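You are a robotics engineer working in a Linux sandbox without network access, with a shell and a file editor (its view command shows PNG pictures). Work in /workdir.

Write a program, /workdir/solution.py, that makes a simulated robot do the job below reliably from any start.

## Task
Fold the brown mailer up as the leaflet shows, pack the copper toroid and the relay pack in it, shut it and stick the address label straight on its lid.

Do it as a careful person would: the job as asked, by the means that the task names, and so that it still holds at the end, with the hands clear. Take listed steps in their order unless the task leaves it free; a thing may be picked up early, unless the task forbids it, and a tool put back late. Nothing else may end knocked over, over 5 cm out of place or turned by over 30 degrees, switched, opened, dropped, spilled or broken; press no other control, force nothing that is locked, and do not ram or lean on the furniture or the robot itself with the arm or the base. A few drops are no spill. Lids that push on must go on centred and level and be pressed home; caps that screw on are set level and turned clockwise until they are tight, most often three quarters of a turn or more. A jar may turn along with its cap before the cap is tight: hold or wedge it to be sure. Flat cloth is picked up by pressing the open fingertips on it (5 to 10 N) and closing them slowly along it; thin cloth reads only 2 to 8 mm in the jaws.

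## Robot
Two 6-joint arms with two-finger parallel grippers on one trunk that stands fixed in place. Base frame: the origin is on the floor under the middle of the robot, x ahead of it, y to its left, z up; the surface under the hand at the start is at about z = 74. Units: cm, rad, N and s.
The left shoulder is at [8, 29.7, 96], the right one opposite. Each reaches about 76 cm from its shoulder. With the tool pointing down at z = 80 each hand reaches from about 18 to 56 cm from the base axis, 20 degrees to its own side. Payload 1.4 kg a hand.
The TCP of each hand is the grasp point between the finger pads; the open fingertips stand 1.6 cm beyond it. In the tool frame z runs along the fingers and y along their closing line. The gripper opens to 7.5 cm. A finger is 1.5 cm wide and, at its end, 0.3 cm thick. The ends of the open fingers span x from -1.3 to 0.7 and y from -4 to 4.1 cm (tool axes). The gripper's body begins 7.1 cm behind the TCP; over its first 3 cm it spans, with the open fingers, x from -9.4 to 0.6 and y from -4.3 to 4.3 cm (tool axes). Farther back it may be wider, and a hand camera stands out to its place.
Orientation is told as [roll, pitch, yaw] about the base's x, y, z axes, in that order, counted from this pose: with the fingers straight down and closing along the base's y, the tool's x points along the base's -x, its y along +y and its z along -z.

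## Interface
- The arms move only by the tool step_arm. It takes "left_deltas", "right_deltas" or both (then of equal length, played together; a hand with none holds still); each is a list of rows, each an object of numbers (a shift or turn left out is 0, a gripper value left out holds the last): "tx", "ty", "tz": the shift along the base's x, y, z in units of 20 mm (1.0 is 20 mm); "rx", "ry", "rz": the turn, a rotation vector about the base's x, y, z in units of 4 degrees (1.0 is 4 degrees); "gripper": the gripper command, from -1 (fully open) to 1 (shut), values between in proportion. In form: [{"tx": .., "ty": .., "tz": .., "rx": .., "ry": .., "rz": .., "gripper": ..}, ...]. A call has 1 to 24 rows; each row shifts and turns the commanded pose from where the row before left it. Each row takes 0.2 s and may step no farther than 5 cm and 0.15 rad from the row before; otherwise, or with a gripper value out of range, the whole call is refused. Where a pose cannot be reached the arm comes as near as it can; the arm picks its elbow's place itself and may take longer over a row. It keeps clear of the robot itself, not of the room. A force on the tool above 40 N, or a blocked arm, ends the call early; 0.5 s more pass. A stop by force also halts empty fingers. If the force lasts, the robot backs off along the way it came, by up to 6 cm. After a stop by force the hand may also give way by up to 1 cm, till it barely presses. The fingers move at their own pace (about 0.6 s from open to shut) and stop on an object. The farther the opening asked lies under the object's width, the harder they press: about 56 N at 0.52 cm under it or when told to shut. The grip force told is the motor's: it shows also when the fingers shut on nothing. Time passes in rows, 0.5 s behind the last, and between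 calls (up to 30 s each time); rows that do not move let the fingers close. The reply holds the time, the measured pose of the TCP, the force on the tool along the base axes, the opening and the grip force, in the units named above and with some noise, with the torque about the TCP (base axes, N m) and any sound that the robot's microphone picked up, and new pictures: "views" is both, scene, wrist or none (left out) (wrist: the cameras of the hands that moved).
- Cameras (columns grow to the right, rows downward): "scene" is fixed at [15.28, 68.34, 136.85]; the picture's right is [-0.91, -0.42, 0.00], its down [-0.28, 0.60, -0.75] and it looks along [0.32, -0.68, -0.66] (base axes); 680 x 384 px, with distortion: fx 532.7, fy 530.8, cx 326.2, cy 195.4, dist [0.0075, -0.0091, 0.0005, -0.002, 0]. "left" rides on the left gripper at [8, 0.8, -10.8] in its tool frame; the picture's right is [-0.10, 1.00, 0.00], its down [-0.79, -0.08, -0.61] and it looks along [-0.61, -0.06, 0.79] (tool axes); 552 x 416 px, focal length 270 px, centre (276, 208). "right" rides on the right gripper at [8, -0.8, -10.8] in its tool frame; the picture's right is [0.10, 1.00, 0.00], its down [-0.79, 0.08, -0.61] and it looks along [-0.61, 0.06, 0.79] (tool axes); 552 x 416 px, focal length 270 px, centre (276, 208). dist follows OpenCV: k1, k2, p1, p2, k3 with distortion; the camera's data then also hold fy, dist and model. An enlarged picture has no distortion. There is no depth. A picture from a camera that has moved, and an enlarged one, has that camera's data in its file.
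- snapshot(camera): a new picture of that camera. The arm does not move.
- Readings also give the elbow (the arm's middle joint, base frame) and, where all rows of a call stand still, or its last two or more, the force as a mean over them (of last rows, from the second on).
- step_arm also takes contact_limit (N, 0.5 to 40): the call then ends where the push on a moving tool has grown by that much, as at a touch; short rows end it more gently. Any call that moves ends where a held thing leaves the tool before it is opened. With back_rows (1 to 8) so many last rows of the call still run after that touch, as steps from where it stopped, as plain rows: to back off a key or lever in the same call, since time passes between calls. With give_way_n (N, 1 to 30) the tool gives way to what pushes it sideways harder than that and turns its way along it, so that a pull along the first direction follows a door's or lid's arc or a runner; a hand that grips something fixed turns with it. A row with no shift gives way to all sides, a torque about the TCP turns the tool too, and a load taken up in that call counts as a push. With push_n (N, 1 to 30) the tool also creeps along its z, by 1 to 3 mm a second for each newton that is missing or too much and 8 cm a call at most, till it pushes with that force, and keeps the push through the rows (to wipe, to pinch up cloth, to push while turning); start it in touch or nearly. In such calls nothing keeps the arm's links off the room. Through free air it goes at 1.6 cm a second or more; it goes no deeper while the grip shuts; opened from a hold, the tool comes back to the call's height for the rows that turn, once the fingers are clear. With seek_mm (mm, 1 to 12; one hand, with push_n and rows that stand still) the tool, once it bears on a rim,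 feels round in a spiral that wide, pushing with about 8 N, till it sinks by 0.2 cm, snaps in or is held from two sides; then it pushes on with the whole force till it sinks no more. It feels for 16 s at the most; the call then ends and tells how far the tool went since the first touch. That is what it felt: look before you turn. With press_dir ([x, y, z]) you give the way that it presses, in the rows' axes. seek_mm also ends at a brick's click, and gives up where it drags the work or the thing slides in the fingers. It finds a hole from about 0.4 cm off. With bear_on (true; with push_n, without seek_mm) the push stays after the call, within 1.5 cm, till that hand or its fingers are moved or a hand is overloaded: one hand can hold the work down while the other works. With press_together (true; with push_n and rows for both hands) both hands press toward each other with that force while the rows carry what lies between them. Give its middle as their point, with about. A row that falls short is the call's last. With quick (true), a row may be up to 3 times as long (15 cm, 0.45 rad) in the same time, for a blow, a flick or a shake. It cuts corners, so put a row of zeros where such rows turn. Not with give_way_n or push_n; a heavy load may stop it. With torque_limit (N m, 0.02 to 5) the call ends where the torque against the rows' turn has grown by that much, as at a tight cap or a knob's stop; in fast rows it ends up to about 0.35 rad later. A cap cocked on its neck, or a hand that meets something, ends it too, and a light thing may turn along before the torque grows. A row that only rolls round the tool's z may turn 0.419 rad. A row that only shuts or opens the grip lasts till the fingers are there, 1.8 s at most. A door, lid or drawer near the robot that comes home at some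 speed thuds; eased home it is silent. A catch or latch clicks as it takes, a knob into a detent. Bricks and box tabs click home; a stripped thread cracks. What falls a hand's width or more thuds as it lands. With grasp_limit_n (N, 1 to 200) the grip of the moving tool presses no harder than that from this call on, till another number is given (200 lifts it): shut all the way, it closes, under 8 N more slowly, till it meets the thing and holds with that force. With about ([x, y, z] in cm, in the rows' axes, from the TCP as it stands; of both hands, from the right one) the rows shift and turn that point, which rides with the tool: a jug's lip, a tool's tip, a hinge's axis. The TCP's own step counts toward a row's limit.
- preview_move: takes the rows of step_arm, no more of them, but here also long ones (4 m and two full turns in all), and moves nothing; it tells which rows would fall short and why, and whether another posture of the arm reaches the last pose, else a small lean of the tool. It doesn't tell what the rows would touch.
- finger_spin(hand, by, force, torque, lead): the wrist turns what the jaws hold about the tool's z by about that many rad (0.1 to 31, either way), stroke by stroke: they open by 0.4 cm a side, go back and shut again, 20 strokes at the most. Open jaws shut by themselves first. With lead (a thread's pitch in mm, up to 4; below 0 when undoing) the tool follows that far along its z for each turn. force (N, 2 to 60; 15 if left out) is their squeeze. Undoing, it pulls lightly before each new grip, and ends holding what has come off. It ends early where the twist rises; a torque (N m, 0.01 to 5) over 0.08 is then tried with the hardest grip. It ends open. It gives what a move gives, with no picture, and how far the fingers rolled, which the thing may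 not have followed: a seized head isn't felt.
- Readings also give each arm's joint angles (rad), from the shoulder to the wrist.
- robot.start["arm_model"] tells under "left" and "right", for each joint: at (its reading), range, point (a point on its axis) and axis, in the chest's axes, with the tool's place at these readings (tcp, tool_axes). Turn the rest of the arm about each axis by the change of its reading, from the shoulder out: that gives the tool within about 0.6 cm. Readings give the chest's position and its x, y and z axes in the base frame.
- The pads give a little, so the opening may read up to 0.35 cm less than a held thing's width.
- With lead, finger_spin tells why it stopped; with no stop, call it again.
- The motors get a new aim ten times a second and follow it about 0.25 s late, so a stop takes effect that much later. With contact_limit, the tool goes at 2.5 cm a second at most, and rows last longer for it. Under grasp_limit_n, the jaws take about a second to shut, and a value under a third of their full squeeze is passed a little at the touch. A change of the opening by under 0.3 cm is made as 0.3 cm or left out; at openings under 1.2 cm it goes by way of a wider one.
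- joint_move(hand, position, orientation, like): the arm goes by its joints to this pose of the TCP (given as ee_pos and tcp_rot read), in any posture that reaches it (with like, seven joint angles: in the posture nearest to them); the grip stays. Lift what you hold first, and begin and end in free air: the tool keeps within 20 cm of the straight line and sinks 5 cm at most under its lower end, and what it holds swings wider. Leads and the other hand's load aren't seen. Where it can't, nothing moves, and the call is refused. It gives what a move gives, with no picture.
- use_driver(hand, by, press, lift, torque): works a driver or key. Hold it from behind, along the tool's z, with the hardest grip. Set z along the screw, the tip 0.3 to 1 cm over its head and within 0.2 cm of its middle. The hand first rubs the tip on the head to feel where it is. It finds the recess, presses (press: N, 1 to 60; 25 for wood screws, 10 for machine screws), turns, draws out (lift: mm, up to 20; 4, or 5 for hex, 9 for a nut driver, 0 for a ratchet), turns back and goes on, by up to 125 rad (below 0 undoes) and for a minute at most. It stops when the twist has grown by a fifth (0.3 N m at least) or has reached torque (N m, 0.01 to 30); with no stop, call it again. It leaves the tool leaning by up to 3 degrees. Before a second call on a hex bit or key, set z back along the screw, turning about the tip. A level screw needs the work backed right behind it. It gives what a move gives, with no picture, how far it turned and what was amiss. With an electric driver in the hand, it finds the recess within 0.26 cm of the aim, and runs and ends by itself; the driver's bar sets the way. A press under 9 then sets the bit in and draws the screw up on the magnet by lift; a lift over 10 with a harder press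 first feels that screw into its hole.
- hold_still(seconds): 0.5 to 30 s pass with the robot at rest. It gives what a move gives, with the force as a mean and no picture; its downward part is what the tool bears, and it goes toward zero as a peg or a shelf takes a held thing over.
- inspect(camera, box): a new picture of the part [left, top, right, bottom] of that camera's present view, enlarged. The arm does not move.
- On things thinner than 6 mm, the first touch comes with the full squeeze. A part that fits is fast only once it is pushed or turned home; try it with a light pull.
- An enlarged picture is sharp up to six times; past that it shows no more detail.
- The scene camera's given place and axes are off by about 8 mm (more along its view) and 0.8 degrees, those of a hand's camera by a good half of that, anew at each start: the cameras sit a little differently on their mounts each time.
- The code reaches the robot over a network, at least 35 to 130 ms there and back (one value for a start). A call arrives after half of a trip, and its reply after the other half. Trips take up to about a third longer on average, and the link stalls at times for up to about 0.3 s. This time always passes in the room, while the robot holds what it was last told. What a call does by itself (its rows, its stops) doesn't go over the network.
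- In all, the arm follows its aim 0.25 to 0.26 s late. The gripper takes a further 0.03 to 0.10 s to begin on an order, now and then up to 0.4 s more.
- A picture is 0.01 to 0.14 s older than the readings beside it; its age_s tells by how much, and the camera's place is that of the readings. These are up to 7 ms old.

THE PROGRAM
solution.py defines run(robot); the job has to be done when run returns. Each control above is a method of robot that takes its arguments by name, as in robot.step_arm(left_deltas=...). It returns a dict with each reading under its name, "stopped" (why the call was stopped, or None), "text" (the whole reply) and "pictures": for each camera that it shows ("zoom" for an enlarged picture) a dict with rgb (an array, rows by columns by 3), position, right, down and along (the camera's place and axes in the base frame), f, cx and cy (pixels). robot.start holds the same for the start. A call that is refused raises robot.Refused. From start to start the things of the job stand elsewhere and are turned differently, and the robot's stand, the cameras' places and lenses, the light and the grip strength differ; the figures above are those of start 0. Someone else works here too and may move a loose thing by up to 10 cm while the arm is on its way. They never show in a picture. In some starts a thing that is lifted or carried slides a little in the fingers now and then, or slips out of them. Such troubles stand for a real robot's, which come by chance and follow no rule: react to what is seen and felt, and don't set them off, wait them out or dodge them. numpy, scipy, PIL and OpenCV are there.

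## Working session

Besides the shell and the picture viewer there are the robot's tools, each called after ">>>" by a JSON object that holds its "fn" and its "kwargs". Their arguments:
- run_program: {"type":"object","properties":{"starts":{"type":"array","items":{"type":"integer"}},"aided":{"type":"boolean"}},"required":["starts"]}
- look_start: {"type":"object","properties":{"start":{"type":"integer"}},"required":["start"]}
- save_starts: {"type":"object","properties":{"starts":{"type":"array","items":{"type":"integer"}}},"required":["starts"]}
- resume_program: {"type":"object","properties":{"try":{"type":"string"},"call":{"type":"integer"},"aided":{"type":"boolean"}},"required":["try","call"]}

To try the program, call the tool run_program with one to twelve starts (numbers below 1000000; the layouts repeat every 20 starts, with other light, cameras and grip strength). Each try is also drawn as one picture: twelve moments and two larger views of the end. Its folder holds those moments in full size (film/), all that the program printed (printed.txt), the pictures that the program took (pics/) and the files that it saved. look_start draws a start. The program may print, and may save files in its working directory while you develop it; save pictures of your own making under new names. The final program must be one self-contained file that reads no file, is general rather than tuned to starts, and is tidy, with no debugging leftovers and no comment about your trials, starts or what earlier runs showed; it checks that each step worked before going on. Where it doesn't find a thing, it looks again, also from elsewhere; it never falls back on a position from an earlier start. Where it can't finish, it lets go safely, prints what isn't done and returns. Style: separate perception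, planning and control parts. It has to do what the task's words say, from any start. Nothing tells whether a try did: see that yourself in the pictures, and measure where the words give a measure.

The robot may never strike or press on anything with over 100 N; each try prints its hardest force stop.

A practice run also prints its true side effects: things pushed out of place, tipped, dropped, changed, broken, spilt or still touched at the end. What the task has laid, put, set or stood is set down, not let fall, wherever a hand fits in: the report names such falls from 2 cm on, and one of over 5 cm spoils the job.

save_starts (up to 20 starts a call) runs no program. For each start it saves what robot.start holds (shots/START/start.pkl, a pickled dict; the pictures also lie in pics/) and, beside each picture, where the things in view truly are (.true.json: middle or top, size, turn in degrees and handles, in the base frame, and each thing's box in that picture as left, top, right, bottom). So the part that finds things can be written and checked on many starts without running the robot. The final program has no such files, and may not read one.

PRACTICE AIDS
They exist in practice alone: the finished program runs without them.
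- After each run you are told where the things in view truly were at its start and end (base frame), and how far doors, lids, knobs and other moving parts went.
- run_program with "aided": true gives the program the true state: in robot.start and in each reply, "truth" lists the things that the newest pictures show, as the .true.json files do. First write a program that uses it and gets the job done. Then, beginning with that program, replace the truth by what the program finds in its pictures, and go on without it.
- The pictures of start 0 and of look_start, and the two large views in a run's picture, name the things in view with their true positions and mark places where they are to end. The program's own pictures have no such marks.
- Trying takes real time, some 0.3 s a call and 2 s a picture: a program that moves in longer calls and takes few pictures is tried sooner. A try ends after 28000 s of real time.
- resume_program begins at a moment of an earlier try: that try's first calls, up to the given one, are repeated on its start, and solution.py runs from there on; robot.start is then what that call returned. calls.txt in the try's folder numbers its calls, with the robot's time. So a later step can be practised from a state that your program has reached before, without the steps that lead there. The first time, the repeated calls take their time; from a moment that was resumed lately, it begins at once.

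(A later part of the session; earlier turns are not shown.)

View /workdir/v/a.jpg

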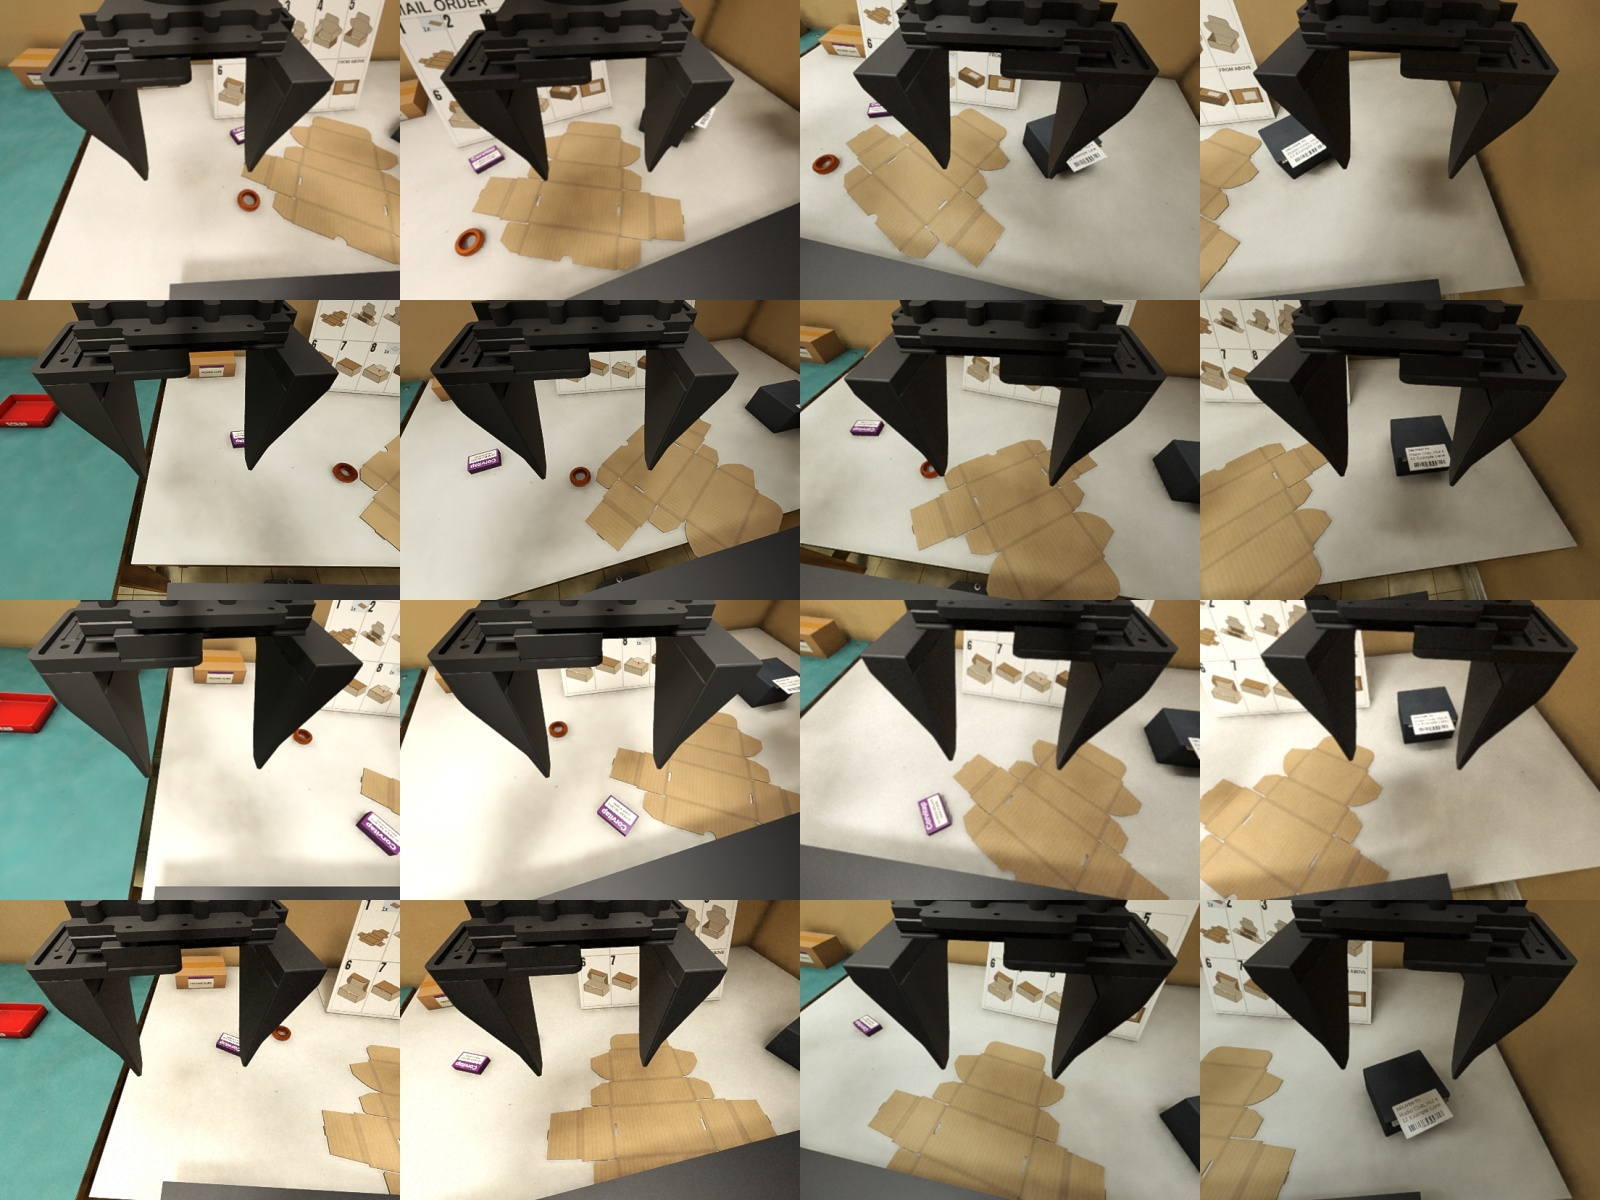

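```bash
cd /workdir && wc -l src/*.py exp/dev.py exp/skills.py && cat src/00_head.py src/10_mailer.py
```

```text
   165 src/00_head.py
    91 src/10_mailer.py
   272 src/20_belief.py
   136 src/30_reach.py
    83 src/32_routes.py
   244 src/35_strokes.py
   307 src/36_pushes.py
   192 src/40_control.py
   351 src/50_folding.py
    75 exp/dev.py
    58 exp/skills.py
  1974 total
"""Folds a roll-end mailer, packs it, shuts it and labels it. Units: cm, rad, N, s."""
import math
import re

import cv2
import numpy as np
from scipy.optimize import least_squares
from scipy.spatial import cKDTree
from scipy.spatial.transform import Rotation

# ---------------------------------------------------------------- geometry

X, Y, Z = np.eye(3)
TOOL_DOWN = np.diag([-1.0, 1.0, -1.0])
TABLE_Z = 74.0
TIP = 1.6  # the fingertips stand this far beyond the TCP
HANDS = ("left", "right")
OTHER = {"left": "right", "right": "left"}
rad, deg = np.radians, np.degrees


class Trouble(Exception):
    """A step did not work out."""


def vec(*values):
    return np.array(values, float)


def unit(v):
    v = np.asarray(v, float)
    return v / np.linalg.norm(v)


def rot(rotvec):
    """Rotation matrix of a rotation vector."""
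    return cv2.Rodrigues(np.asarray(rotvec, float))[0]


def rotvec(matrix):
    return Rotation.from_matrix(matrix).as_rotvec()


def pose(position=(0, 0, 0), rotation=np.eye(3)):
    """Homogeneous transform."""
    t = np.eye(4)
    t[:3, :3] = rotation
    t[:3, 3] = position
    return t


def inv(t):
    return pose(-t[:3, :3].T @ t[:3, 3], t[:3, :3].T)


def apply(t, points):
    return np.asarray(points, float) @ t[:3, :3].T + t[:3, 3]


def turn_about(point, turn):
    """Transform that turns by a rotation vector about a point."""
    r = rot(turn)
    return pose(point - r @ point, r)


def blend(a, b, share):
    """The pose that lies a share of the way from a to b."""
    turn = rotvec(b[:3, :3] @ a[:3, :3].T)
    return pose(a[:3, 3] + share * (b[:3, 3] - a[:3, 3]), rot(share * turn) @ a[:3, :3])


def gap(a, b):
    """Distance and angle between two poses."""
    return np.linalg.norm(a[:3, 3] - b[:3, 3]), np.linalg.norm(rotvec(a[:3, :3] @ b[:3, :3].T))


def wrap(angle):
    return (angle + math.pi) % (2 * math.pi) - math.pi


def inside_polygon(polygon, points):
    a, b = polygon[:, :2], np.roll(polygon[:, :2], -1, 0)
    x, y = points[:, :1], points[:, 1:2]
    crossing = (b[:, 0] - a[:, 0]) * (y - a[:, 1]) / (b[:, 1] - a[:, 1] + 1e-12) + a[:, 0]
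    return np.sum(((a[:, 1] > y) != (b[:, 1] > y)) & (x < crossing), 1) % 2 == 1


def aimed(up, camera):
    """Tool axes with the wrist toward `up` from the fingertips and the camera's side toward `camera`."""
    along = -unit(up)
    side = unit(camera - along * (camera @ along))
    return np.c_[side, np.cross(along, side), along]


def placed(axes, point, own):
    """The tool pose with these axes that puts a point of the tool frame on a given point."""
    return pose(point - axes @ np.asarray(own, float), axes)


def heading(angle):
    return vec(math.cos(angle), math.sin(angle), 0)


def read_pose(reply, hand):
    angles = Rotation.from_euler("xyz", reply[hand + "_tcp_rot"])
    return pose(reply[hand + "_ee_pos"], angles.as_matrix() @ TOOL_DOWN)


class Kinematics:
    """Forward and inverse kinematics of one arm, in the base frame."""

    JOINTS = [0, 1, 3, 4, 5, 6]
    STIFFNESS = vec(80, 80, 80, 10, 10, 10) * 100  # N cm / rad
    FLEX = 0.14  # share of a joint's give that its reading does not show
    LONGEST_LEAD = 9.5  # with its command farther off, an arm counts as blocked

    def __init__(self, start, hand):
        model = start["arm_model"][hand]
        chest = pose(start["chest position"], np.array(start["chest axes"]).T)
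        pick = lambda key: np.array(model[key], float)[self.JOINTS]
        self.hand = hand
        self.rest = pick("at")
        self.limits = pick("range")
        self.points = apply(chest, pick("point"))
        self.axes = np.array([unit(chest[:3, :3] @ a) for a in pick("axis")])
        tool = Rotation.from_matrix(np.array(model["tool_axes"]).T).as_matrix()
        self.tool = chest @ pose(model["tcp"], tool)

    def angles(self, reply):
        return np.array(reply[self.hand + "_joint angles"])[self.JOINTS]

    def chain(self, q):
        """Tool pose, and a point and the axis of each joint."""
        t, points, axes = np.eye(4), [], []
        for point, axis, turn in zip(self.points, self.axes, q - self.rest):
            points.append(apply(t, point))
            axes.append(t[:3, :3] @ axis)
            t = t @ turn_about(point, axis * turn)
        return t @ self.tool, np.array(points), np.array(axes)

    def jacobian(self, q):
        tool, points, axes = self.chain(q)
        return tool, np.vstack([np.cross(axes, tool[:3, 3] - points).T, axes.T])

    def solve(self, target, seed, steps=30):
        """Joint angles nearest to the target within the limits, and the miss in cm."""
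        q = np.array(seed, float)
        weight = vec(1, 1, 1, 15, 15, 15)
        for _ in range(steps):
            tool, jac = self.jacobian(q)
            miss = weight * np.r_[target[:3, 3] - tool[:3, 3], rotvec(target[:3, :3] @ tool[:3, :3].T)]
            if np.linalg.norm(miss) < 0.01:
                break
            jac = jac * weight[:, None]
            step = np.linalg.solve(jac.T @ jac + 0.5 * np.eye(6), jac.T @ miss)
            step *= min(1.0, 0.5 / np.abs(step).max())
            q = np.clip(q + step, *self.limits.T)
        return q, np.linalg.norm(miss)

    def lead(self, q, force, at=(0, 0, TIP)):
        """How far the soft joints' commands must lie beyond q for the fingertips to push with a force."""
        tool, points, axes = self.chain(q)
        levers = np.cross(axes, apply(tool, at) - points)
        lead = levers @ force / self.STIFFNESS * (1 + self.FLEX)
        return lead * min(1.0, self.LONGEST_LEAD / (np.linalg.norm(lead @ levers) + 1e-9))
# ---------------------------------------------------------------- the mailer's shape
# Its frame: origin under the middle of the base, x to the right, y to the back, z up.

CARD = 0.15
HALF_LENGTH, HALF_WIDTH, HEIGHT = 8.83, 4.55, 5.62
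SIDES = {"left": -1, "right": 1}


def _mirrored(half):
    return half + [(-u, v) for u, v in reversed(half)]


def _panels():
    """name: (parent, point on the hinge, hinge axis, outline when flat)."""
    notch = [(1.1 * math.cos(a), -10.2 + 1.1 * math.sin(a)) for a in rad([0, 25, 50, 77])]
    tuck = [(5.07 + 2.2 * math.cos(a), 21.82 + 2.2 * math.sin(a)) for a in rad([0, 22.5, 45, 67.5, 90])]
    panels = {
        "base": (None, (0, 0), X, _mirrored([(8.83, -4.55), (8.83, 4.55)])),
        "front": ("base", (0, -4.55), -X, _mirrored(notch[::-1] + [(8.6, -10.2), (8.6, -4.55)])),
        "back": ("base", (0, 4.55), X, _mirrored([(8.6, 4.55), (8.6, 10.17)])),
        "lid": ("back", (0, 10.17), X, _mirrored([(7.8, 10.17), (7.8, 18.98)])),
        "tuck": ("lid", (0, 18.88), X, _mirrored([(7.27, 18.88)] + tuck)),
    }
    ear = [(8.5, 4.9), (12.25, 4.9), (12.66, 5.3), (12.66, 8.39), (10.2, 9.85), (8.5, 9.97)]
    wing = [(7.7, 10.45), (8.6, 10.6), (9.6, 11.08), (10.64, 11.92), (11.6, 13.0), (12.44, 14.2), (12.44, 16.62),
            (7.7, 18.42)]
    for side, s in SIDES.items():
        def add(name, parent, outline, hinge):
            points = [(s * u, v) for u, v in outline]
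            panels[side + " " + name] = (parent, (s * hinge, 0), -s * Y, points[::s])
        add("outer", "base", [(8.83, -4.72), (14.52, -4.72), (14.52, 4.72), (8.83, 4.72)], 8.83)
        add("top", side + " outer", [(14.44, -4.3), (15.11, -4.3), (15.11, 4.3), (14.44, 4.3)], 14.44)
        add("inner", side + " top", [(15.11, -4.28), (20.58, -4.02), (20.58, 4.02), (15.11, 4.28)], 15.11)
        add("back ear", "back", ear, 8.5)
        add("front ear", "front", [(u, -v) for u, v in reversed(ear)], 8.5)
        add("wing", "lid", wing, 7.7)
    return {name: (parent, vec(*hinge, CARD / 2), axis, np.array([(u, v, CARD / 2) for u, v in outline]))
            for name, (parent, hinge, axis, outline) in panels.items()}


PANELS = _panels()
PANEL_NAMES = list(PANELS)
HINGES = PANEL_NAMES[1:]


def tilted(angle):
    """The mailer's pose when it is tilted about its back edge."""
    return turn_about(HALF_WIDTH * Y, -angle * X)


def panel_poses(angles):
    """For each panel, the transform from the flat blank to its place at these hinge angles and this tilt."""
    poses = {"base": tilted(angles.get("tilt", 0.0))}
    for name in HINGES:
        parent, point, axis, _ = PANELS[name]
        angle = angles.get(name, 0.0)
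        poses[name] = poses[parent] @ turn_about(point, axis * angle) if angle else poses[parent]
    return poses


def family(name):
    """A panel and all that hang on it."""
    return [name] + [member for child in HINGES if PANELS[child][0] == name for member in family(child)]


def _scatter(outline, spacing=0.8):
    edge = [a + (b - a) * share for a, b in zip(outline, np.roll(outline, -1, 0))
            for share in np.arange(0, 1, spacing / np.linalg.norm(b - a))]
    low, high = outline.min(0), outline.max(0)
    grid = np.array([(u, v, low[2]) for u in np.arange(low[0], high[0], spacing) for v in np.arange(low[1], high[1], spacing)])
    return np.vstack([edge, grid[inside_polygon(outline, grid)]])


PANEL_POINTS = {name: _scatter(panel[3]) for name, panel in PANELS.items()}


def mailer_points(angles, names=PANEL_NAMES):
    """Points all over the named panels at these hinge angles."""
    poses = panel_poses(angles)
    return np.vstack([apply(poses[name], PANEL_POINTS[name]) for name in names])


def lies_flat(spot, angles):
    """Whether this spot of the blank still lies on the table."""
    poses, point = panel_poses(angles), vec(*spot, CARD / 2)[None]
    return any(inside_polygon(PANELS[name][3], point)[0] and apply(poses[name], point)[0, 2] < 0.6 for name in PANELS)


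def slope(angles, name):
    """How far a panel has turned from the table."""
    return 0.0 if name == "base" else angles[name] + slope(angles, PANELS[name][0])
```

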